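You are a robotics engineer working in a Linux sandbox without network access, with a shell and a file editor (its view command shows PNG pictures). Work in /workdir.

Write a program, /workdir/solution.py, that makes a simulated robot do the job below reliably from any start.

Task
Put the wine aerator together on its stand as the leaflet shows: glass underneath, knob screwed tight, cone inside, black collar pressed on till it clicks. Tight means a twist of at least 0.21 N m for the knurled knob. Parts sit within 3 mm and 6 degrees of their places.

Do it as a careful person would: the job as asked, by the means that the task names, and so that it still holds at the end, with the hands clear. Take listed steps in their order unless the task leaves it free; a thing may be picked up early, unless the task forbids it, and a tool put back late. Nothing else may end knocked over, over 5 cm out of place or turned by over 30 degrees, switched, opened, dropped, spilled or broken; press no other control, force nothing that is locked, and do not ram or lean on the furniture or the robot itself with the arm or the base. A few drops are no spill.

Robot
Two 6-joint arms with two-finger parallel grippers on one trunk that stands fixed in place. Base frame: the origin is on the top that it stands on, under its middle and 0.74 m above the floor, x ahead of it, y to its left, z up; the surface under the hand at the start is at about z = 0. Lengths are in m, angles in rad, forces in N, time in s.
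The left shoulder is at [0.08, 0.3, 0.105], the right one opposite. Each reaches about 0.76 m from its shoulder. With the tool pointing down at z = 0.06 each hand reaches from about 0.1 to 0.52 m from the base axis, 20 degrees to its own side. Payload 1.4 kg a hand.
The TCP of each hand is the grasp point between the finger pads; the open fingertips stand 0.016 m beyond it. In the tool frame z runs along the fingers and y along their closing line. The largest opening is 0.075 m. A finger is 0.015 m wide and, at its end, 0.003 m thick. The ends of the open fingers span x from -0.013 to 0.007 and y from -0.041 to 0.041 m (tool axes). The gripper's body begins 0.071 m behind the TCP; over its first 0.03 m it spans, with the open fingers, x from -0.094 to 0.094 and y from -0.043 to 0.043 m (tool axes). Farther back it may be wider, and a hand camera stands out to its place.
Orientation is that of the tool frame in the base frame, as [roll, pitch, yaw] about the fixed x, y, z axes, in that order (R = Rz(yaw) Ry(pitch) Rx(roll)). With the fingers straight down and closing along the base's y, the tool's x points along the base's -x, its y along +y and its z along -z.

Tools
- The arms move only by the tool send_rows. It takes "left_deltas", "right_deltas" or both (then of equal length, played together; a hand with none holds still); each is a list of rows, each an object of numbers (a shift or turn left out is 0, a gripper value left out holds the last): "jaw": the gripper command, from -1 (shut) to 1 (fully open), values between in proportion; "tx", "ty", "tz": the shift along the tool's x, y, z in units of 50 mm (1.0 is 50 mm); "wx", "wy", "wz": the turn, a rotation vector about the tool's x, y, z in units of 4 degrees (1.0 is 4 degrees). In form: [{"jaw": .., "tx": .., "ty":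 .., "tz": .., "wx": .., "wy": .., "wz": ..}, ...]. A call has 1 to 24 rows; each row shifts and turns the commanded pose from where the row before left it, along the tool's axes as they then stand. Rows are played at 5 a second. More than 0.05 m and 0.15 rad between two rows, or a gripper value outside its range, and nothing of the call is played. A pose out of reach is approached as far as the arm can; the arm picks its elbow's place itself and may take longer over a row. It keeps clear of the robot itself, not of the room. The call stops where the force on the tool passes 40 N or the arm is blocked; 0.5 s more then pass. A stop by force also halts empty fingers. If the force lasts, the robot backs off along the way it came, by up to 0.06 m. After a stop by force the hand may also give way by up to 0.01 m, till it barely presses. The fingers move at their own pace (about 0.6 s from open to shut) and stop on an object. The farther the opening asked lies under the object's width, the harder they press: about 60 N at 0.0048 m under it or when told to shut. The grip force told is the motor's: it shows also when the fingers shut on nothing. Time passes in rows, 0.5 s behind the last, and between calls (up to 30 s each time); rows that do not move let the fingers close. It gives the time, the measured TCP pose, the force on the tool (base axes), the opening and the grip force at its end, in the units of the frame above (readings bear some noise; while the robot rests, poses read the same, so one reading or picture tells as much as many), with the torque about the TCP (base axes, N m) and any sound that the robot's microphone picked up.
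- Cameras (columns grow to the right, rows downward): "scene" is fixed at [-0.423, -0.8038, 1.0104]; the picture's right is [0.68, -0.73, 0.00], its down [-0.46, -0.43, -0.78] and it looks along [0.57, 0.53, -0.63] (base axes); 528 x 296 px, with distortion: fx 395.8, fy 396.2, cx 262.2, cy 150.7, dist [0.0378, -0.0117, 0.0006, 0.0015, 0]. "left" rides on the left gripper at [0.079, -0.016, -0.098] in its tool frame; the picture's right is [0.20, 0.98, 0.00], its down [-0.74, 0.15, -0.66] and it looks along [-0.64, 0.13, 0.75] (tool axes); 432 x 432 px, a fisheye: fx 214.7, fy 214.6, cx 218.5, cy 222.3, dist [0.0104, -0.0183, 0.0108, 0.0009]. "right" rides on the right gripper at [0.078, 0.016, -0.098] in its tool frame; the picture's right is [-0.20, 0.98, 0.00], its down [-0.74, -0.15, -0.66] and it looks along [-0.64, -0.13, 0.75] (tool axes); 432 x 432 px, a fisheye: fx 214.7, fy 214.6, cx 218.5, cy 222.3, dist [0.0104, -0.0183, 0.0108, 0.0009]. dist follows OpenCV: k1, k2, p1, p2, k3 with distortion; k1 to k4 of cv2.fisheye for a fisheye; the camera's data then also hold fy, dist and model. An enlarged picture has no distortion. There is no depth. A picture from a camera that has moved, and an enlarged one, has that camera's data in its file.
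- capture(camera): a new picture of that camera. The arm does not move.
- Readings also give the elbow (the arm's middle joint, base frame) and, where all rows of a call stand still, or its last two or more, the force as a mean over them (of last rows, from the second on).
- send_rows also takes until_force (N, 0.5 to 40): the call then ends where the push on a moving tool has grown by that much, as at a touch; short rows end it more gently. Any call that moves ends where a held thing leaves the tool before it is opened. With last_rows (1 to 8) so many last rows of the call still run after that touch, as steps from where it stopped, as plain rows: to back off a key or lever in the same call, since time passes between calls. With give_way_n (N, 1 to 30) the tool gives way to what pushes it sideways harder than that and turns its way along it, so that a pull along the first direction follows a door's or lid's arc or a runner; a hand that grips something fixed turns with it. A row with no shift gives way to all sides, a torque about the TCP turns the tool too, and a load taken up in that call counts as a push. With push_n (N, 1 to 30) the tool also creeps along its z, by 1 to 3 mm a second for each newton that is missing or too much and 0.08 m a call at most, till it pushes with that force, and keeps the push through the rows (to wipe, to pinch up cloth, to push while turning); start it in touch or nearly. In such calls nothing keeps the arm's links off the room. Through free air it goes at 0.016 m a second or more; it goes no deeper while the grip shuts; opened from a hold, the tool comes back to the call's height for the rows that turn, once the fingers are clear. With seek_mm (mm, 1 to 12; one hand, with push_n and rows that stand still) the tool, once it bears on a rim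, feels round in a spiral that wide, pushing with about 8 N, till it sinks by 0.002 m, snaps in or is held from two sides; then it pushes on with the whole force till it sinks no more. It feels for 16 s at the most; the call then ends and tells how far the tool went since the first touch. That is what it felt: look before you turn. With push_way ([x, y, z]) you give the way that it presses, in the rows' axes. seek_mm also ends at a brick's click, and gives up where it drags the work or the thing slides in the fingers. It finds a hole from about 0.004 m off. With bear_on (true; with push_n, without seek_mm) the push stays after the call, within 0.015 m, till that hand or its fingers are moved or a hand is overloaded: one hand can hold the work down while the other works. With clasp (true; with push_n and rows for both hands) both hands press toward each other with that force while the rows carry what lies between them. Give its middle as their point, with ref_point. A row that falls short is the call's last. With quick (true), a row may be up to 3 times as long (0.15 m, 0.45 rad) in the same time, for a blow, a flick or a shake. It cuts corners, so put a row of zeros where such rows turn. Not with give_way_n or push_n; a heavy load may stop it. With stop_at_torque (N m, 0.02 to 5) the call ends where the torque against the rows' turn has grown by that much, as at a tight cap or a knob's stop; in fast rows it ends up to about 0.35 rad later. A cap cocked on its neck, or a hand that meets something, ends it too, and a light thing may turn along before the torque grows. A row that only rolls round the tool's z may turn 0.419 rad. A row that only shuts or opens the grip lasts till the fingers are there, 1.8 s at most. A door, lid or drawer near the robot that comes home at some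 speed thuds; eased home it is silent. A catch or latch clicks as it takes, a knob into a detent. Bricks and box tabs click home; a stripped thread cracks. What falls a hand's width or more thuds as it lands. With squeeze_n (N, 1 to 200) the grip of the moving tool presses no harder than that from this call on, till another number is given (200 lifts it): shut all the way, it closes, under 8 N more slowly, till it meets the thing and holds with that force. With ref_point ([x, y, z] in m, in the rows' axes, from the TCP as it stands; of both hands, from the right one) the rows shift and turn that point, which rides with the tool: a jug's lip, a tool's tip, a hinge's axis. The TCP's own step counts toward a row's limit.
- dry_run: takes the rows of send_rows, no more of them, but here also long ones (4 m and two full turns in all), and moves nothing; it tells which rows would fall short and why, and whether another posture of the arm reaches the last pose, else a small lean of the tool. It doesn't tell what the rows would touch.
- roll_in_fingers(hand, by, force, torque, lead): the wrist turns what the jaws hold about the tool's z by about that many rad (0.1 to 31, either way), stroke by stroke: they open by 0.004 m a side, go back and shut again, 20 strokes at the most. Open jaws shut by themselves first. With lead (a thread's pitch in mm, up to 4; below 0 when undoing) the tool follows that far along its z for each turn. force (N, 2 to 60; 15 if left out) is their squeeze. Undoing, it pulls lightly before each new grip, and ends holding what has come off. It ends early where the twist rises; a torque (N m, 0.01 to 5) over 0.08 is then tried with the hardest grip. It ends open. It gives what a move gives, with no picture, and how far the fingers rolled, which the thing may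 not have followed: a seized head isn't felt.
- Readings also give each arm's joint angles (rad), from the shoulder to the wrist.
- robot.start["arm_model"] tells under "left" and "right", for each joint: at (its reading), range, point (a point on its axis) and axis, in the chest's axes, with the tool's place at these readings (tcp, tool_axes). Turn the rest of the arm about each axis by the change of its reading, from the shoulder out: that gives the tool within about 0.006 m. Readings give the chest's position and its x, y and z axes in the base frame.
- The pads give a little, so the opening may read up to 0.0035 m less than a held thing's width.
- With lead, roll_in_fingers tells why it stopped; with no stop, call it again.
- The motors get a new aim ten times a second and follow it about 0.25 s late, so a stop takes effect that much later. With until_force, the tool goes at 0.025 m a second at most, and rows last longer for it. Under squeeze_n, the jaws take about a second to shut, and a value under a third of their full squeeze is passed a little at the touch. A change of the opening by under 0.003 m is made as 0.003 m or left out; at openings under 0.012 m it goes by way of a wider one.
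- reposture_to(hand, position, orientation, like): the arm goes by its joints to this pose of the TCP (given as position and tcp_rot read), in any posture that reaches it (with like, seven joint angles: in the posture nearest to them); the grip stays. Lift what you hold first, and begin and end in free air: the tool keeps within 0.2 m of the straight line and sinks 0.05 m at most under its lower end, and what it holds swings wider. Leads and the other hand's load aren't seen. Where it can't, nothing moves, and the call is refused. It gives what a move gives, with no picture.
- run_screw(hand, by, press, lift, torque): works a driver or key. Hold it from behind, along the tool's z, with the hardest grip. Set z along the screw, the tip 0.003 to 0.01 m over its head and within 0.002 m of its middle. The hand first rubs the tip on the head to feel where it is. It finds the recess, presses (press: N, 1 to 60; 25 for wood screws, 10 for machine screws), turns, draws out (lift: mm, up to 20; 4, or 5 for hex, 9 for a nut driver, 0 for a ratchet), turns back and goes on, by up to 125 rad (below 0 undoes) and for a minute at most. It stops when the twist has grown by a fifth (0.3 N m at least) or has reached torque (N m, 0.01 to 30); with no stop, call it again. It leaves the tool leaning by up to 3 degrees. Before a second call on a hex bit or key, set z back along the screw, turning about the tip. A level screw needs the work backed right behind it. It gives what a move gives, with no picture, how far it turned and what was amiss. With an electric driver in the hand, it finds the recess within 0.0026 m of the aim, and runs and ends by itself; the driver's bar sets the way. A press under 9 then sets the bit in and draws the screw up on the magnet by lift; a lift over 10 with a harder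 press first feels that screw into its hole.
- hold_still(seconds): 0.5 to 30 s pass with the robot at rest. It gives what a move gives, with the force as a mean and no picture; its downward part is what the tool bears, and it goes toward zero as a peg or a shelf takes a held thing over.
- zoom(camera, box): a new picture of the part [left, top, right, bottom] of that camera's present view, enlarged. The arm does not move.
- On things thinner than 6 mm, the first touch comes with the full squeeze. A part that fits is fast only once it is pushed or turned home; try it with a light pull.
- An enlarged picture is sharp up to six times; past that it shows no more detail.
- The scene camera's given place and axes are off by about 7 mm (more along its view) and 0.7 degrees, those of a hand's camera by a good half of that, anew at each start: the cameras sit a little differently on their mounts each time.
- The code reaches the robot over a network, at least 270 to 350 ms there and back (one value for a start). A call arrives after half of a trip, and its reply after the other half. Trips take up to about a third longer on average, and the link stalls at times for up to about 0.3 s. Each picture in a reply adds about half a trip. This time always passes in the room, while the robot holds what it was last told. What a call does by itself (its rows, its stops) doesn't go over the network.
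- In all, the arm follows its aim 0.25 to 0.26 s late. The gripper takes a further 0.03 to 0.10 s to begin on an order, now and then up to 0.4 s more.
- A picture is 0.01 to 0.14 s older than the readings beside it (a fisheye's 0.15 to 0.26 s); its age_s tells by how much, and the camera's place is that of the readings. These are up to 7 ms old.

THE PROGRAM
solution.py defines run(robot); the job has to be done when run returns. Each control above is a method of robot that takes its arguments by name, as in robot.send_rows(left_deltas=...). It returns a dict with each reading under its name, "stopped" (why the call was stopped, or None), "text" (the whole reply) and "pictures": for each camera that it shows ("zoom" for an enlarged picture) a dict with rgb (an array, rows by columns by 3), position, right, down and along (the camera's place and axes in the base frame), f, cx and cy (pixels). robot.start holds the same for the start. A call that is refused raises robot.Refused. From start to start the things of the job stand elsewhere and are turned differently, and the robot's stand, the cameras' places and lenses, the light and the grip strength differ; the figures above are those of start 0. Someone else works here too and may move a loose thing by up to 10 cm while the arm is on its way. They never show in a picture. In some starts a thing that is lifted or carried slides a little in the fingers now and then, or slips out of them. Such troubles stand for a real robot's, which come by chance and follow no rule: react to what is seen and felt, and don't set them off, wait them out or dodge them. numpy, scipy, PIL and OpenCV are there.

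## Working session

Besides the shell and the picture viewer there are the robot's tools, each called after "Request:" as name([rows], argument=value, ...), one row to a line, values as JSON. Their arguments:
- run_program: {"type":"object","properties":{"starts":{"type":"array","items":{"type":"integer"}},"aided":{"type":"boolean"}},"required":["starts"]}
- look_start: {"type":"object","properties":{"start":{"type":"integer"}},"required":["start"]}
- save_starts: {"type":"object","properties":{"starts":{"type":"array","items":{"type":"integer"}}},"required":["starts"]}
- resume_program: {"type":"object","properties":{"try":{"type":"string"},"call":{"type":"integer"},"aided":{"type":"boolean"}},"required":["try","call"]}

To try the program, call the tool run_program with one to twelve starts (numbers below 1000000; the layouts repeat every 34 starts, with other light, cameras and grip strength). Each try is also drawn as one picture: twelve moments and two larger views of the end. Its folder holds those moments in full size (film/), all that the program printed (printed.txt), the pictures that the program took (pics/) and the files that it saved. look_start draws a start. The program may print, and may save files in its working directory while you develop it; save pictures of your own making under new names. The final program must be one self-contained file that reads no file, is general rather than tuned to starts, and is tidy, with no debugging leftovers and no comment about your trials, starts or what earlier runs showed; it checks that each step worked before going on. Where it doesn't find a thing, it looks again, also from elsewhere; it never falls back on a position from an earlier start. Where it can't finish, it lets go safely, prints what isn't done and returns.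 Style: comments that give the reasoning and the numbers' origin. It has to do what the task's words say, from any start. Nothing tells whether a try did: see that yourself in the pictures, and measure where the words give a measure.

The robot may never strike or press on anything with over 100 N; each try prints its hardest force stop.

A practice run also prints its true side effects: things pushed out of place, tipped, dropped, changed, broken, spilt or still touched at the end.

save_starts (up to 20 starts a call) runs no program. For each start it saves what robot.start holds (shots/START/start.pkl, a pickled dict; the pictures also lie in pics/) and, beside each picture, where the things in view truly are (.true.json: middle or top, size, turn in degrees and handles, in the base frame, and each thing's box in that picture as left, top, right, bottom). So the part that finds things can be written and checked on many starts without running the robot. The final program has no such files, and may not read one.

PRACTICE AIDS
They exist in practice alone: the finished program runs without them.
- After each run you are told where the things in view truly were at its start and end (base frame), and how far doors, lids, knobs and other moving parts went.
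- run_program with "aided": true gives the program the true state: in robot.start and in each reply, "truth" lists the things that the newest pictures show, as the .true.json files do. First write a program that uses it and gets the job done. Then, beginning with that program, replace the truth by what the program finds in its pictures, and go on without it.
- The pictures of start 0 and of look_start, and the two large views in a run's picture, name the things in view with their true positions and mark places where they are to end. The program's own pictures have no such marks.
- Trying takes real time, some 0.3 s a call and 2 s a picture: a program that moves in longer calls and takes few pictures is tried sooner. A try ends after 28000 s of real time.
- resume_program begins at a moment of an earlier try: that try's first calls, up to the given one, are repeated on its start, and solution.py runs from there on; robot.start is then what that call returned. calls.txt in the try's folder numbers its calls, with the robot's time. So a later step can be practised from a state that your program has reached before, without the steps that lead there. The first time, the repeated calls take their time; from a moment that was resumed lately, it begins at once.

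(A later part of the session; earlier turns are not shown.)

View /workdir/tmp/a.png

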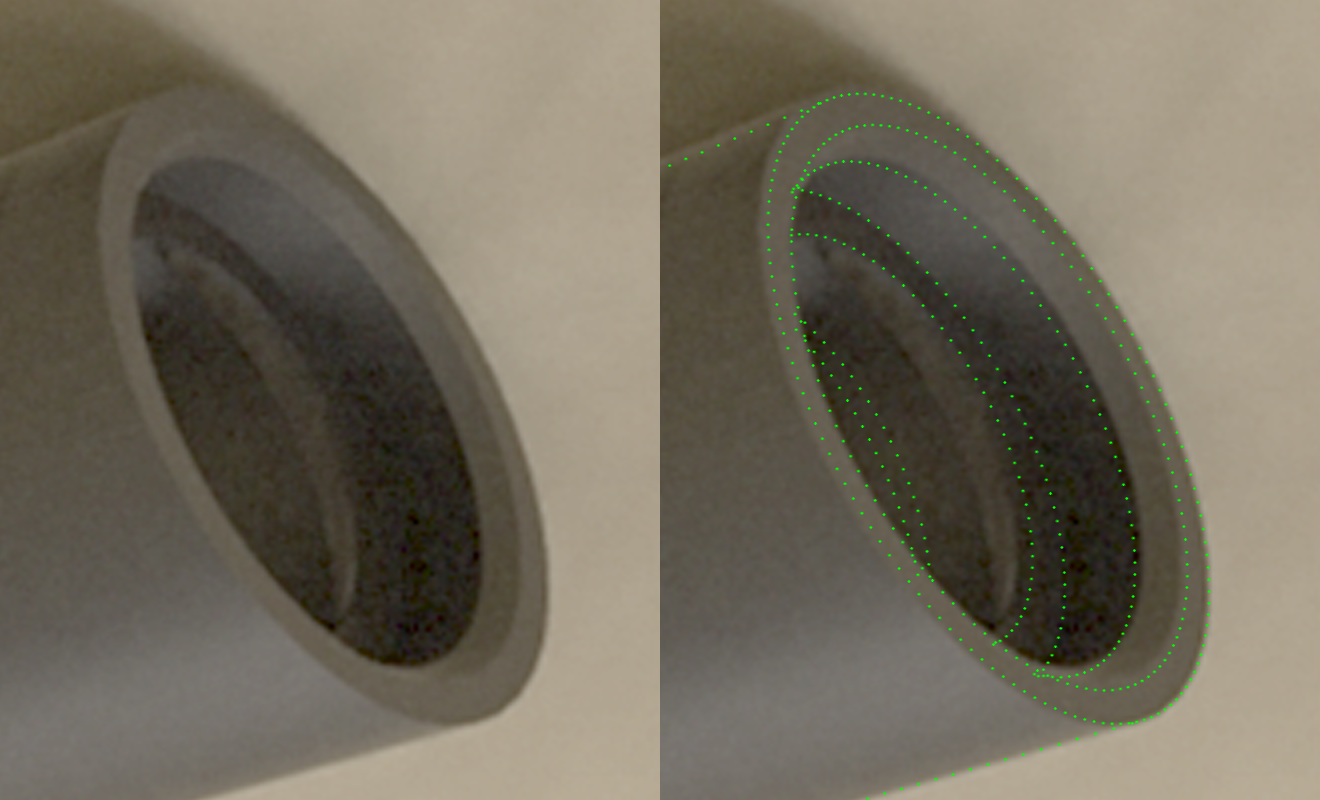

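```bash
cd /workdir && ls && wc -l src/*.py && grep -n "lead" src/*.py | head -40
```

```text
__pycache__
cmp.py
dev.py
dims.py
ed.py
exp
fin.sh
fing.py
fv.py
lay.py
mk.sh
mock.py
pd.py
pics
rel.py
rs.sh
runs
sheet.py
shots
solution.py
spot_var.py
src
src_043
src_044
src_045
src_048
src_050
st.py
start0
survey.py
t.py
t10.py
t11.py
t12.py
t13.py
t14.py
t15.py
t16.py
t17.py
t18.py
t19.py
t2.py
t20.py
t21.py
t22.py
t23.py
t24.py
t25.py
t26.py
t27.py
t28.py
t29.py
t3.py
t30.py
t31.py
t32.py
t33.py
t34.py
t35.py
t36.py
t37.py
t38.py
t39.py
t4.py
t40.py
t41.py
t42.py
t43.py
t44.py
t45.py
t46.py
t47.py
t48.py
t49.py
t5.py
t50.py
t51.py
t52.py
t53.py
t54.py
t55.py
t56.py
t57.py
t58.py
t6.py
t7.py
t8.py
t9.py
tmp
   114 src/belief.py
    81 src/body.py
    64 src/cam.py
   311 src/find.py
   197 src/fit.py
   490 src/job.py
   202 src/kin.py
    37 src/parts.py
   444 src/plan.py
   250 src/rig.py
   172 src/shape.py
    70 src/spec.py
   168 src/spot.py
  2600 total
src/find.py:173:            # From the side, a lying collar is alike at both ends; only a look into it gives one of them a clear lead.
src/find.py:174:            lead = 1.35 if name == "collar" and turnable(name, top.T) else 1.1
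src/find.py:175:            if top.name == name and top.merit > max([fair] + [lead * t.merit for t in trials if t.unlike(top)]):
src/job.py:370:        """Carry out a plan. A grip that leads to trouble is thought less of the next time."""
src/plan.py:106:    """By how much the soft joints' aim has to lead for the tool to bear straight down at a point.
src/plan.py:235:        can be enlarged; for the collar, the joints need room for the lead that presses it."""
```

```bash
cd /workdir && diff -r src_050 src | grep -v '^Only' | head -400
```

```text
diff -r src_050/find.py src/find.py
52,54c52,58
<         held = b.parent[name] in SIDE
<         seat = seat_of(name) if held else b.parent[name] and b.local[name]
<         self.lost[name] = Trace(b.pose(name)[:3, 3], seat, b.parent[name] is not None or self.planner.lies(name))
---
>         place, seat = b.pose(name)[:3, 3], b.parent[name] and b.local[name]
>         if b.parent[name] in SIDE:
>             # Only what slips out right over its seat can have dropped into it.
>             on = STEPS[name].on
>             over = on in b.local and np.linalg.norm((b.pose(on) @ seat_of(name))[:2, 3] - place[:2]) < 0.02
>             seat = seat_of(name) if over else None
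>         self.lost[name] = Trace(place, seat, b.parent[name] is not None or self.planner.lies(name))
166c170,171
<                 trials += [self.trial(view, *rival) for rival in rivals(name, T, tumbled)]
---
>                 trials += [self.trial(view, *rival) for rival in rivals(name, T, tumbled)
>                            if not self.belief.parent.get(rival[0])]
168c173,175
<             if top.name == name and top.merit > max([fair] + [1.1 * t.merit for t in trials if t.unlike(top)]):
---
>             # From the side, a lying collar is alike at both ends; only a look into it gives one of them a clear lead.
>             lead = 1.35 if name == "collar" and turnable(name, top.T) else 1.1
>             if top.name == name and top.merit > max([fair] + [lead * t.merit for t in trials if t.unlike(top)]):
195c202
<             rests = RESTS[name][:3 if tumbled else 1]
---
>             rests = RESTS[name][:None if tumbled else 1]
246c253,256
<         """A part that was on the stand, or over it, may be in its seat. A fit 3 mm under that is the empty seat's."""
---
>         """A part that was on the stand, or over it, may be in its seat.
> 
>         An empty seat's rim can pass for the part: a fit 3 mm too low never counts, and a fair one only once the part
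>         has been looked for elsewhere."""
253c263
<                 seen = [self.look(camera, [name], least=0.22 * strictness)[name] for camera in CAMERAS]
---
>                 seen = [self.look(camera, [name], least=SURE_FIT * strictness ** 2)[name] for camera in CAMERAS]
diff -r src_050/job.py src/job.py
397a398,399
>                 if way := self.planner.somehow(self.planner.make_way, name):
>                     self.move(*way)
diff -r src_050/plan.py src/plan.py
72c72
<     wrist's reach over the stand. Steep leans are for a part that lies on its side."""
---
>     wrist's reach over the stand. Steep leans, all the way round, are for a part on its side or on its head."""
74,75c74,78
<     leans = (-55, -42, -30, -18, -5, 10, 20, 28, 36, 43, 48, 53, 60) + ((-85, -70, 68, 76, 88) if steep else ())
<     for k, (bite, width, turns) in enumerate(step.bites + (FALLEN_BITES.get(name, []) if steep else [])):
---
>     leans, bites = [-55, -42, -30, -18, -5, 10, 20, 28, 36, 43, 48, 53, 60], list(step.bites)
>     if steep:
>         leans += [68, 76, 88, 100, 115, 130, 145, 160, 180, -160, -145, -133, -115, -100, -85, -70]
>         bites += [((0, 0, z), width, [0]) for z, width in FALLEN_BITES.get(name, [])]
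>     for k, (bite, width, turns) in enumerate(bites):
84,92c87,102
< def releases(name, grip):
<     """The ways in which a part can be let go on the table, each as a turn from how it will then stand.
< 
<     A fallen cone is held so steeply that the hand would meet the table. It is let go tipped on the edge of its foot,
<     by 38 degrees at most: its middle of mass is 13 mm up and 16 mm in from that edge, so it rights itself from 50."""
<     lean = np.degrees(np.arccos(-grip.tool[2, 2]))
<     side = np.sign(grip.tool[0, 2]) * (name == "cone" and lean > 62)
<     edge = shift(x=side * 0.0156)
<     return spins(name) @ edge @ turn(1, side * np.radians(min(lean - 42, 38))) @ inv(edge)
---
> def level_spins(name, T):
>     """The spins, 20 degrees or more apart, under which the jaws close level on a part at pose T."""
>     turns = spins(name)[::1 if STEPS[name].ways else 2]
>     return turns[abs((T @ turns)[:, 2, 1]) < 0.01]
> 
> 
> def releases(name):
>     """The ways to leave a part on the table: their cost, the pose that it comes to rest in, and the move from that to
>     where it is let go. A hand that holds it steeply would meet the table, so it may leave it tipped, to roll home.
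> 
>     The last choice is to lay a fallen part down again, or to stand the column on end, as it tips at 7 degrees."""
>     for k, (tilt, leeway) in enumerate(item for item in TILTS[name].items() if item[0] < 180):
>         for tip in {0, leeway}:
>             rest, halfway, tipped = resting(name, tilt + tip * np.array([0, 0.5, 1]))
>             rolled = np.radians(tip) * apply(halfway, SHAPES[name].middle)[2]
>             yield 7 * k + 3 * (tip > 0), rest, inv(rest) @ shift(x=-rolled) @ tipped
242,249c252,254
<     def relay(self, name, takes, gives, later):
<         """A free spot on the table where one grip can set the part down and another can take it up again.
< 
<         Spots are drawn at random, 0.03 m or more from all else. The planner `later` knows the room as it will be."""
<         shape, things = SHAPES[name], {**later.things([name]), **self.things([name])}
<         rests = RESTS[name][:2 if self.lies(name) else 1]
<         rng = np.random.default_rng(0)
<         kind = rng.integers(len(rests), size=4000)
---
>     def spots(self, name, rest, later, most):
>         """Poses for a part on the table, drawn at random and 0.03 m or more from all else, and their costs."""
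>         things, rng = {**later.things([name]), **self.things([name])}, np.random.default_rng(0)
251,252c256,257
<                  @ turn(2, rng.uniform(0, 2 * np.pi, 4000)) @ rests[kind])
<         P = apply(poses, shape.skin)
---
>                  @ turn(2, rng.uniform(0, 2 * np.pi, 4000)) @ rest)
>         P = apply(poses, SHAPES[name].skin)
256,276c261,291
<         good = np.nonzero((room > 0.03) & (outside(self.table, P).max(1) < 0))[0][:500 if STEPS[name].ways else 80]
<         # The last choice is to lay a fallen part down again, or to stand the column on end, as it tips at 7 degrees.
<         poses, total, chosen = poses[good], 8 * np.maximum(0.08 - room[good], 0) + 7 * kind[good], []
<         for planner, visits in ((self, takes), (later, gives))[:2 if gives else 1]:
<             visits = [v for hand in SIDE
<                       for v in sorted((v for v in visits if v.grip.hand == hand), key=lambda v: v.cost)[:12]]
<             costs, things = [], planner.things([name])
<             for v in visits:
<                 turns = releases(name, v.grip)[::1 if STEPS[name].ways else 2]
<                 tool = (poses[:, None] @ turns @ v.grip.tool).reshape(-1, 4, 4)
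<                 stations = np.array([tool, moved_by(tool, 0.03 * UP), moved_by(tool, -STAND_OFF * tool[:, :3, 2])])
<                 costs.append(v.cost + planner.cost(v.grip.hand, stations, v.grip.opening, things)
<                              .reshape(len(poses), -1).min(1))
<             total = total + np.min(costs, 0)
<             chosen.append([visits[i] for i in np.argmin(costs, 0)])
<         for i in np.argsort(total)[:min(10, np.isfinite(total).sum())]:
<             grip = chosen[0][i].grip
<             give = self.visit(name, grip, poses[i], 0.03, grip.opening, releases(name, grip))
<             if np.isfinite(give.cost):
<                 return Plan(total[i] + 3, chosen[0][i], give, poses[i])
<         return Plan(np.inf)
---
>         good = np.nonzero((room > 0.03) & (outside(self.table, P).max(1) < 0))[0][:most]
>         return poses[good], 8 * np.maximum(0.08 - room[good], 0)
> 
>     def rank(self, name, visits, poses, turns):
>         """For each pose of a part on the table: the least cost in one of these visits' grips, and that visit."""
>         visits = [v for hand in SIDE
>                   for v in sorted((v for v in visits if v.grip.hand == hand), key=lambda v: v.cost)[:12]]
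>         costs, things = [], self.things([name])
>         for v in visits:
>             tool = (poses[:, None] @ turns @ v.grip.tool).reshape(-1, 4, 4)
>             stations = np.array([tool, moved_by(tool, 0.03 * UP), moved_by(tool, -STAND_OFF * tool[:, :3, 2])])
>             costs.append(v.cost + self.cost(v.grip.hand, stations, v.grip.opening, things)
>                          .reshape(len(poses), len(turns)).min(1))
>         return np.min(costs, 0), [visits[i] for i in np.argmin(costs, 0)]
> 
>     def relay(self, name, takes, gives, later):
>         """A free spot on the table where one grip can set the part down and another can take it up again.
> 
>         The planner `later` knows the room as it will be by then."""
>         plans = []
>         for penalty, rest, tip in releases(name):
>             turns = tip @ level_spins(name, rest @ tip)
>             poses, total = self.spots(name, rest, later, min(1500 // len(turns), 500))
>             costs, chosen = self.rank(name, takes, poses, turns)
>             total += costs + (later.rank(name, gives, poses, level_spins(name, rest))[0] if gives else 0)
>             for i in np.argsort(total)[:min(10, np.isfinite(total).sum())]:
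>                 give = self.visit(name, chosen[i].grip, poses[i], 0.03, chosen[i].grip.opening, turns)
>                 if np.isfinite(give.cost):
>                     plans.append(Plan(total[i] + 3 + penalty, chosen[i], give, poses[i]))
>                     break
>         return cheapest(plans)
295,298c310,313
<         plans = [self.direct(name, takes) or Plan(np.inf)]
<         if plans[0].cost > 9 and takes and (gives := self.gives(name)):
<             plans.append(self.relay(name, takes, gives, self))
<         return cheapest(plans)
---
>         direct = self.direct(name, takes)
>         if (direct is None or direct.cost > 9) and takes and (gives := self.gives(name)):
>             return cheapest(filter(None, [direct, self.relay(name, takes, gives, self)]))
>         return direct
302c317,329
<         return cheapest([self.relay(name, [Visit(0, grip)], [], self)])
---
>         return self.relay(name, [Visit(0, grip)], [], self)
> 
>     def make_way(self, name):
>         """For a part that is hemmed in or lies awkwardly: which to move to a free spot, it or a neighbour, and how.
> 
>         The hand reaches 0.1 m to either side of its fingers, so what is farther off is not in its way."""
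>         b = self.belief
>         away = {other: np.linalg.norm((T - b.pose(name))[:3, 3])
>                 for other, T in self.things().items() if other in STEPS and b.parent[other] is None}
>         for other in sorted(away, key=away.get) if self.gives(name) else ():
>             if away[other] < 0.13 and (takes := self.takes(other)) and (plan := self.relay(other, takes, [], self)):
>                 return other, plan
>         return None
320c347
<             return cheapest([self.relay(name, self.takes(name), gives, later)])
---
>             return self.relay(name, self.takes(name), gives, later)
diff -r src_050/spec.py src/spec.py
31,32c31,33
< # Further bites for a part that lies on its side: the body's narrow tube, and where the cone's stem is off the table.
< FALLEN_BITES = {"body": [((0, 0, 30), 29.6, [0])], "cone": [((0, 0, 23), 12, [0])]}
---
> # Further bites for a fallen part, as height and width: near its foot, which is then clear of the table or on top.
> FALLEN_BITES = {"dish": [(5, 60)], "glass": [(20, 47.8)], "knob": [(9, 32)], "body": [(30, 29.6), (15, 29.6)],
>                 "cone": [(23, 12)], "collar": [(10, 56.2)], "sieve": [(12, 56.6)]}
63,66c64,69
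< # First how a part is laid out, then how it can come to lie after a fall; the odd angles follow from the profiles.
< RESTS = {name: resting(name, tilts) for name, tilts in {
<     "dish": [0, 180], "glass": [0, 88], "column": [90, 0], "arm": [0], "knob": [0, 90, 180], "body": [0, 80.5, 180],
<     "cone": [0, 107], "collar": [0, 90, 180], "sieve": [0, 180]}.items()}
---
> # First the tilt at which a part is laid out, then those at which it can lie after a fall. With each, from how much
> # farther over it surely rolls back into it: 12 degrees or more short of where its profile's middle of mass tips it.
> TILTS = {"dish": {0: 70, 90: 8, 180: 0}, "glass": {0: 0, 88: 0}, "column": {90: 0, 0: 0}, "arm": {0: 0},
>          "knob": {0: 28, 90: 12, 180: 0}, "body": {0: 0, 80.5: 25, 180: 0}, "cone": {0: 38, 107: 0},
>          "collar": {0: 35, 90: 20, 180: 0}, "sieve": {0: 95, 180: 0}}
> RESTS = {name: resting(name, list(tilts)) for name, tilts in TILTS.items()}
diff -r src_050/spot.py src/spot.py
167c167
<                       for kind in kinds for rest in RESTS[kind][:3 if tumbled else 1]
---
>                       for kind in kinds for rest in RESTS[kind][:None if tumbled else 1]
```

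```bash
cd /workdir && cat src/find.py
```

```text
LOOKS = 10   # five raised poses for each arm cover the table in reach more than once
# What counts as a fair and as a strong sighting. Straight edges are met by chance more often than round ones, and the
# glass's are faint. Chance seldom reaches the first; a thing in plain view is well over the second.
MERITS = {"straight": (0.22, 0.34), "round": (0.17, 0.27), "clear": (0.12, 0.25)}


@dataclasses.dataclass
class Trace:
    """What is known of a missing thing."""
    place: np.ndarray = None   # where it was last, if it has been seen at all
    seat: np.ndarray = None    # how it sat on the part that takes it, if it may still be there
    fell: bool = False         # whether it may lie on its side


@dataclasses.dataclass
class Trial:
    """A guess at what a picture shows, with the belief that would follow from it."""
    merit: float
    name: str
    T: np.ndarray
    eye: np.ndarray
    belief: dict

    def unlike(self, other):
        axis = 0 if self.name in ("base", "arm") else 2
        return self.name != other.name or self.T[:3, axis] @ other.T[:3, axis] < 0.7

    def near(self, place):
        """Within what a camera may err before it has been checked against the others."""
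        return place is not None and np.linalg.norm((self.T[:3, 3] - place)[:2]) < 0.035

    def bears_out(self, other):
        """What only looks like a thing, on the floor say, is not in the same place when seen from elsewhere."""
        return self.near(other.T[:3, 3]) and not self.unlike(other) and np.linalg.norm(self.eye - other.eye) > 0.05


class Finder(Rig):
    """Finds the things at the start, and again whenever one has been moved or has slipped from the fingers."""

    def __init__(self, robot):
        super().__init__(robot)
        self.lost = {name: Trace() for name in SHAPES}
        self.hints = []   # sightings that wait for a second look

    def lose(self, name):
        """Strike a thing and all on it from the belief, and note where it was last."""
        b = self.belief
        for other in [other for other, parent in b.parent.items() if parent == name]:
            self.lose(other)
        place, seat = b.pose(name)[:3, 3], b.parent[name] and b.local[name]
        if b.parent[name] in SIDE:
            # Only what slips out right over its seat can have dropped into it.
            on = STEPS[name].on
            over = on in b.local and np.linalg.norm((b.pose(on) @ seat_of(name))[:2, 3] - place[:2]) < 0.02
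            seat = seat_of(name) if over else None
        self.lost[name] = Trace(place, seat, b.parent[name] is not None or self.planner.lies(name))
        b.forget(name)

    def confirm(self, hand, names, P=None, needed=False):
        """Measure things with a hand's camera. Where that fails, all cameras try again; only then is a thing lost.

        Needed: the first thing has to show. A part that the fingers still feel is never lost: it has slid or swivelled
        in them, and is searched for more widely."""
        names = list(dict.fromkeys(names))
        for name, seen in self.look(hand, names, P, 1).items():
            if seen is False or (seen is None and needed and name == names[0]):
                felt = name == self.held(hand) and self.grasps(hand)
                if not any(self.look(camera, [name], roam=3 if felt else 1)[name]
                           for camera in (hand, "scene", OTHER[hand])):
                    if not felt:
                        self.lose(name)
                    raise Trouble(f"the {name} is not where it was")

    def panorama(self, camera, P, grain=0.0009):
        """Enlarged pictures of the points P, put together as one, with pixels of about that size at the points.

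        Halved at the end, it shows the cone's 12 mm stem over six pixels wide. Each picture is exposed for itself, so
        its colours are brought to those of a plain one."""
        plain = self.picture(camera)
        C = apply(inv(plain.T), P)
        u = plain.pixels(C)
        C = C[(abs(C[:, :2]) < 1.2 * C[:, 2:]).all(1) & (u > 0).all(1) & (u < plain.size).all(1)]
        if len(C) < 10:
            return None
        flat = C[:, :2] / C[:, 2:]
        low, span = flat.min(0) - 0.02, np.ptp(flat, axis=0) + 0.04
        f = min(np.clip(np.median(C[:, 2]) / grain, 1.3 * plain.f[0], 6 * plain.f[0]), 1500 / np.sqrt(span.prod()))
        whole = copy.copy(plain)
        whole.f, whole.c, whole.model, whole.size = np.array([f, f]), -low * f, None, (span * f).astype(int)
        x, y = np.meshgrid(*(low[k] + np.arange(whole.size[k], dtype=np.float32) / f for k in (0, 1)))
        at = plain.pixels(np.stack([x, y, np.ones_like(x)], -1)).astype(np.float32)
        ground = cv2.remap(plain.rgb, at, None, cv2.INTER_CUBIC, borderMode=cv2.BORDER_REPLICATE)
        whole.rgb = ground.copy()
        step = span / np.ceil(span * f / (0.9 * plain.size))
        for cell in np.unique(((flat - low) / step).astype(int), axis=0):
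            corners = low + (cell + [[-0.05, -0.05], [1.05, 1.05]]) * step
            tile = self.picture(camera, apply(plain.T, np.c_[corners, [1, 1]]))
            if tile.model in (None, "pinhole"):
                k = f / tile.f
                rgba = np.dstack([tile.rgb, np.full(tile.rgb.shape[:2], 255, np.uint8)])
                rgba = cv2.warpAffine(rgba, np.c_[np.diag(k), whole.c - k * tile.c], tuple(whole.size.tolist()))
                inside = rgba[..., 3] == 255
                if inside.any():
                    new, old = rgba[inside][:, :3], ground[inside]
                    weight = old.sum(1, float) ** 2 * (old.max(1) < 240) + 1e-3
                    whole.rgb[inside] = np.clip(new * (weight @ (old + 1.0)) / (weight @ (new + 1.0)), 0, 255)
        return whole.halved()

    def open_pixels(self, view):
        """Which pixels show neither the robot nor a thing whose place is known."""
        b = self.belief
        ball = unit(np.random.default_rng(0).normal(size=(60, 3)))
        clouds = [apply(T, SHAPES[name].skin) for name, T in self.planner.things(["glass"]).items()]
        rough = [MAST_BALLS[:, :4], *(foot[:, :4] for foot in FOOT_BALLS.values())]
        for hand, s in SIDE.items():
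            centres, radii, air = arm_balls(hand, b.joints[hand] + b.correction(hand), self.opening[hand])
            rough.append(np.c_[centres, radii + air][np.linalg.norm(centres - view.T[:3, 3], axis=1) > 0.12])
            clouds += [apply(b.pose(hand), solid.points) for solid in gripper(round(self.opening[hand] * 1000)).solids]
            clouds.append(np.array([(0.06 + x, 0.3 * s + y, 0.005) for x in (-0.04, 0.04) for y in (-0.105, 0.105)]))
        rough = np.vstack(rough)
        mask = shadow(view, [*clouds, *(rough[:, None, :3] + rough[:, None, 3:] * ball)])
        return cv2.erode((~mask).astype(np.uint8), np.ones((5, 5)), borderValue=0) > 0

    def suppose(self, name, T, camera):
        """Put a thing where a camera has sighted it: its place is then known only through that camera's."""
        b, shape = self.belief, SHAPES[name]
        b.put(name, None, T, on_table(T, 100, 40 * turnable(name, T)))
        ray = unit(T[:3, 3] - b.pose(camera + " camera")[:3, 3])
        # A sighting is as coarse as its grid, and a long thing may be a tenth of its length off along itself.
        across = ((np.eye(3) - np.outer(ray, ray)) @ T[:3, :3]
                  * np.maximum(1.2 * search_step(name), 0.1 * (shape.high - shape.low)))
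        H = np.zeros((6, 6))
        H[:3, :3] = np.linalg.pinv(across @ across.T, 1e-6)
        H[5, 5] = 1 / np.radians(7) ** 2
        b.learn(b.seen_from(name, camera + " camera")[1], H, np.zeros(6))

    def trial(self, view, name, T):
        """Fit a thing near pose T. The merit grows with how well it fits all round, and with how much of it shows."""
        b, kept = self.belief, copy.deepcopy(vars(self.belief))
        self.suppose(name, T, view.camera)
        merit, lesson, T = self.match(view, name)
        if merit:
            E = outline(view, SHAPES[name], T, self.screens(view.camera, name), 3.0)
            shown = len(E) / len(outline(view, SHAPES[name], T, (), 3.0, -np.inf))
            # Only its tenon and stud tell the column's ends apart, and only its square head the wooden arm's.
            telling = E[:, 2] > 0.133 if name == "column" else (E[:, 0] < 0.02) | (name != "arm")
            if name == "glass":
                # Other things show through it, and their strong edges say nothing for it.
                telling = sample(view, self.open_pixels(view), apply(T, E[:, :3]))
                shown *= telling.mean()
            merit = (merit / 2 + weakest_support(view, E, T, telling)) * shown ** (0.5 if name == "leaflet" else 1)
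            b.learn(*lesson)
        after = dict(vars(b))
        vars(b).update(kept)
        return Trial(merit or 0, name, T, view.T[:3, 3], after)

    def identify(self, camera, name, poses, tumbled):
        """Enlarge each sighting, and take the best that fits a tenth better than anything unlike it.

        One picture is enough for a strong fit. A fair one needs a second, as does any where the thing was missed."""
        fair, strong = MERITS["straight" if name in TURNED else "clear" if SHAPES[name].clear else "round"]
        found, hints = [], [hint for hint in self.hints if hint.name == name]
        again = [hint.T for hint in hints[-3:] if self.in_sight(camera, self.belief.joints, hint.T[None, :3, 3])]
        for T in poses + again:
            view = self.picture(camera, padded(apply(T, SHAPES[name].skin), 0.012 + 3 * search_step(name)))
            trials = [self.trial(view, name, T)]
            if trials[0].merit > 0.7 * fair or tumbled:
                trials += [self.trial(view, *rival) for rival in rivals(name, T, tumbled)
                           if not self.belief.parent.get(rival[0])]
            top = max(trials, key=lambda trial: trial.merit)
            # From the side, a lying collar is alike at both ends; only a look into it gives one of them a clear lead.
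            lead = 1.35 if name == "collar" and turnable(name, top.T) else 1.1
            if top.name == name and top.merit > max([fair] + [lead * t.merit for t in trials if t.unlike(top)]):
                if any(map(top.bears_out, hints)) or (top.merit > strong and not top.near(self.lost[name].place)):
                    found.append(top)
                else:
                    self.hints.append(top)
            self.say("sighted", camera, name, T[:2, 3].round(3), [(round(float(t.merit), 2), t.name) for t in trials])
        if found:
            vars(self.belief).update(max(found, key=lambda trial: trial.merit).belief)
            del self.lost[name]

    def scan(self, camera, spots, strictness):
        """Look for the missing things on these spots with one camera."""
        b = self.belief
        if camera in SIDE:
            # The known things in its view first tell how this camera really stands.
            view = self.picture(camera)
            for name in ("base", "arm", "body", "collar", "column", "dish"):
                if name in b.local:
                    self.measure(view, name)
        view = self.panorama(camera, np.vstack([spots, spots + (0.2 if "leaflet" in self.lost else 0.09) * UP]))
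        if view is None:
            return
        tint = tints(view, self.open_pixels(view))
        for name in [name for name in COLOURS if name in self.lost]:
            view.T = b.pose(camera + " camera")
            # What has fallen with a thud may have knocked other things over.
            tumbled = self.lost[name].fell or "thud" in self.heard or strictness < 0.9
            rests = RESTS[name][:None if tumbled else 1]
            poses = sightings(view, self.open_pixels(view), tint, name, rests, spots, strictness)
            self.identify(camera, name, poses, tumbled)

    def in_sight(self, camera, joints, P):
        """Which points a camera sees past the robot and the leaflet, with the arms at these joint readings.

        Beyond 0.7 m, or 48 degrees from its axis, a hand's camera shows too little of a small part."""
        b, screens = self.belief, [MAST_BALLS[:, :4], *(foot[:, :4] for foot in FOOT_BALLS.values())]
        T = b.pose("scene camera")
        for hand in SIDE:
            q = joints[hand] + b.correction(hand)
            centres, radii, _ = arm_balls(hand, q, 0.075)
            if hand == camera:
                T = fk(hand, q) @ b.local[hand + " camera"]
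                radii = np.where(np.linalg.norm(centres - T[:3, 3], axis=1) < 0.06, 0, radii)
            screens.append(np.c_[centres, radii][radii > 0])
        screens = np.vstack(screens)
        C = apply(inv(T), P)
        u = self.lens[camera].pixels(C) / self.lens[camera].size
        seen = ((abs(C[:, :2]) < 1.1 * C[:, 2:]).all(1) & (abs(u - 0.5) < 0.47).all(1)
                & ((C[:, 2] < 0.7) | (camera == "scene")))
        seen[seen] = ~Balls(screens[:, :3], screens[:, 3]).hides(P[seen], T[:3, 3], 0.008)
        if "leaflet" in b.local:
            back = inv(b.pose("leaflet"))
            seen[seen] = ~SHAPES["leaflet"].hides(apply(back, P[seen]), apply(back, T[:3, 3]), 0.01)
        return seen

    def next_view(self, wanted, fresh):
        """Raise an arm to where its camera, or the scene's past it, sees most of the wanted spots. Gives the hand."""
        options, P = [], SPOTS + 0.02 * UP
        for hand in SIDE:
            for q, cost in zip(*self.planner.lookouts(hand)):
                joints = {**self.belief.joints, hand: q}
                gain = (wanted @ self.in_sight(hand, joints, P)
                        + wanted[fresh] @ self.in_sight("scene", joints, P[fresh]))
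                options.append((gain / (1 + cost) / (1 + 3 * bool(self.held(hand))), hand, q))
        if not options:
            raise Trouble("no arm can be raised to look round")
        _, hand, q = max(options, key=lambda option: option[0])
        now = self.belief.joints[hand]
        if fk(hand, now)[2, 3] < 0.2:
            # With things unseen about, a low hand first goes up and inward, and only then sideways.
            raised = np.r_[now[0], q[1:4], 0, 0]
            other = self.belief.joints[OTHER[hand]]
            if self.planner.clearance(hand, raised[None], 0.075, self.planner.things(), other)[0] > 0.01:
                self.travel(hand, raised)
        self.travel(hand, q)
        return hand

    def check_seats(self, strictness):
        """A part that was on the stand, or over it, may be in its seat.

        An empty seat's rim can pass for the part: a fit 3 mm too low never counts, and a fair one only once the part
        has been looked for elsewhere."""
        b = self.belief
        for name, step in STEPS.items():
            if (name in self.lost and self.lost[name].seat is not None
                    and step.on in b.local and b.root(step.on) == "base"):
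                kept, seat = copy.deepcopy(vars(b)), self.lost[name].seat
                b.put(name, step.on, seat, play_of(name, [1, 1, 3], [2, 2, 3]))
                seen = [self.look(camera, [name], least=SURE_FIT * strictness ** 2)[name] for camera in CAMERAS]
                if any(seen) and b.local[name][2, 3] > min(seat[2, 3], KNOB_HOME) - 0.003:
                    del self.lost[name]
                else:
                    vars(b).update(kept)
        if "cone" in self.lost and b.parent.get("collar") == "body":
            # The collar shuts the cone in and hides it.
            b.put("cone", "body", seat_of("cone"), play_of("cone", 1, 2))
            del self.lost["cone"]

    def find_lost(self):
        """Find all that is missing: first from where the cameras are, then from one raised pose after another.

        What was seen before is first looked for within 0.16 m: the 0.1 m that it may be moved, and its own size.
        From the fifth look on, each is 4 % less strict about where a closer look is worth its while."""
        if not self.lost:
            return
        b, places = self.belief, [trace.place for trace in self.lost.values()]
        away = np.min([np.zeros(len(SPOTS)) if p is None else np.linalg.norm(SPOTS[:, :2] - p[:2], axis=1)
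                       for p in places], 0)
        # Wanted: how much a spot is worth a look. Fresh: the arms have so far hidden it from the scene camera.
        wanted, fresh, cameras = 0.05 + 1 / (1 + (away / 0.13) ** 3), np.ones(len(SPOTS), bool), CAMERAS
        self.hints = []
        for k in range(LOOKS):
            strictness, old = min(1.0, 1.12 - 0.04 * k), len(self.hints)
            for camera in cameras:
                seen = self.in_sight(camera, b.joints, SPOTS + 0.02 * UP) & (away < 0.16 + 0.4 * k)
                if self.lost and seen.any():
                    self.scan(camera, SPOTS[cKDTree(SPOTS[seen]).query(SPOTS)[0] < 0.07], strictness)
                wanted[seen & (fresh | (camera != "scene"))] *= 0.2
                fresh &= ~seen | (camera != "scene")
            for hint in self.hints[old:]:
                # The few spots round a hint count about as much as a whole view of others.
                wanted[np.linalg.norm(SPOTS - hint.T[:3, 3], axis=1) < 0.045] += 30 * (hint.name in self.lost)
            self.check_seats(strictness)
            self.planner.map_room()
            if not self.lost or k == LOOKS - 1:
                break
            # While things are missing, the arms keep above the tallest loose part, the body with its 86 mm.
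            self.planner.floor = 0.09
            try:
                beyond = np.maximum(outside(self.planner.table, SPOTS), 0)
                cameras = "scene", self.next_view(wanted / (1 + (beyond / 0.1) ** 2), fresh)
            finally:
                self.planner.floor = 0
        # A leaflet that no camera sees is not in the way.
        self.lost.pop("leaflet", None)
        if self.lost:
            raise Trouble(f"not found: {', '.join(self.lost)}")
```

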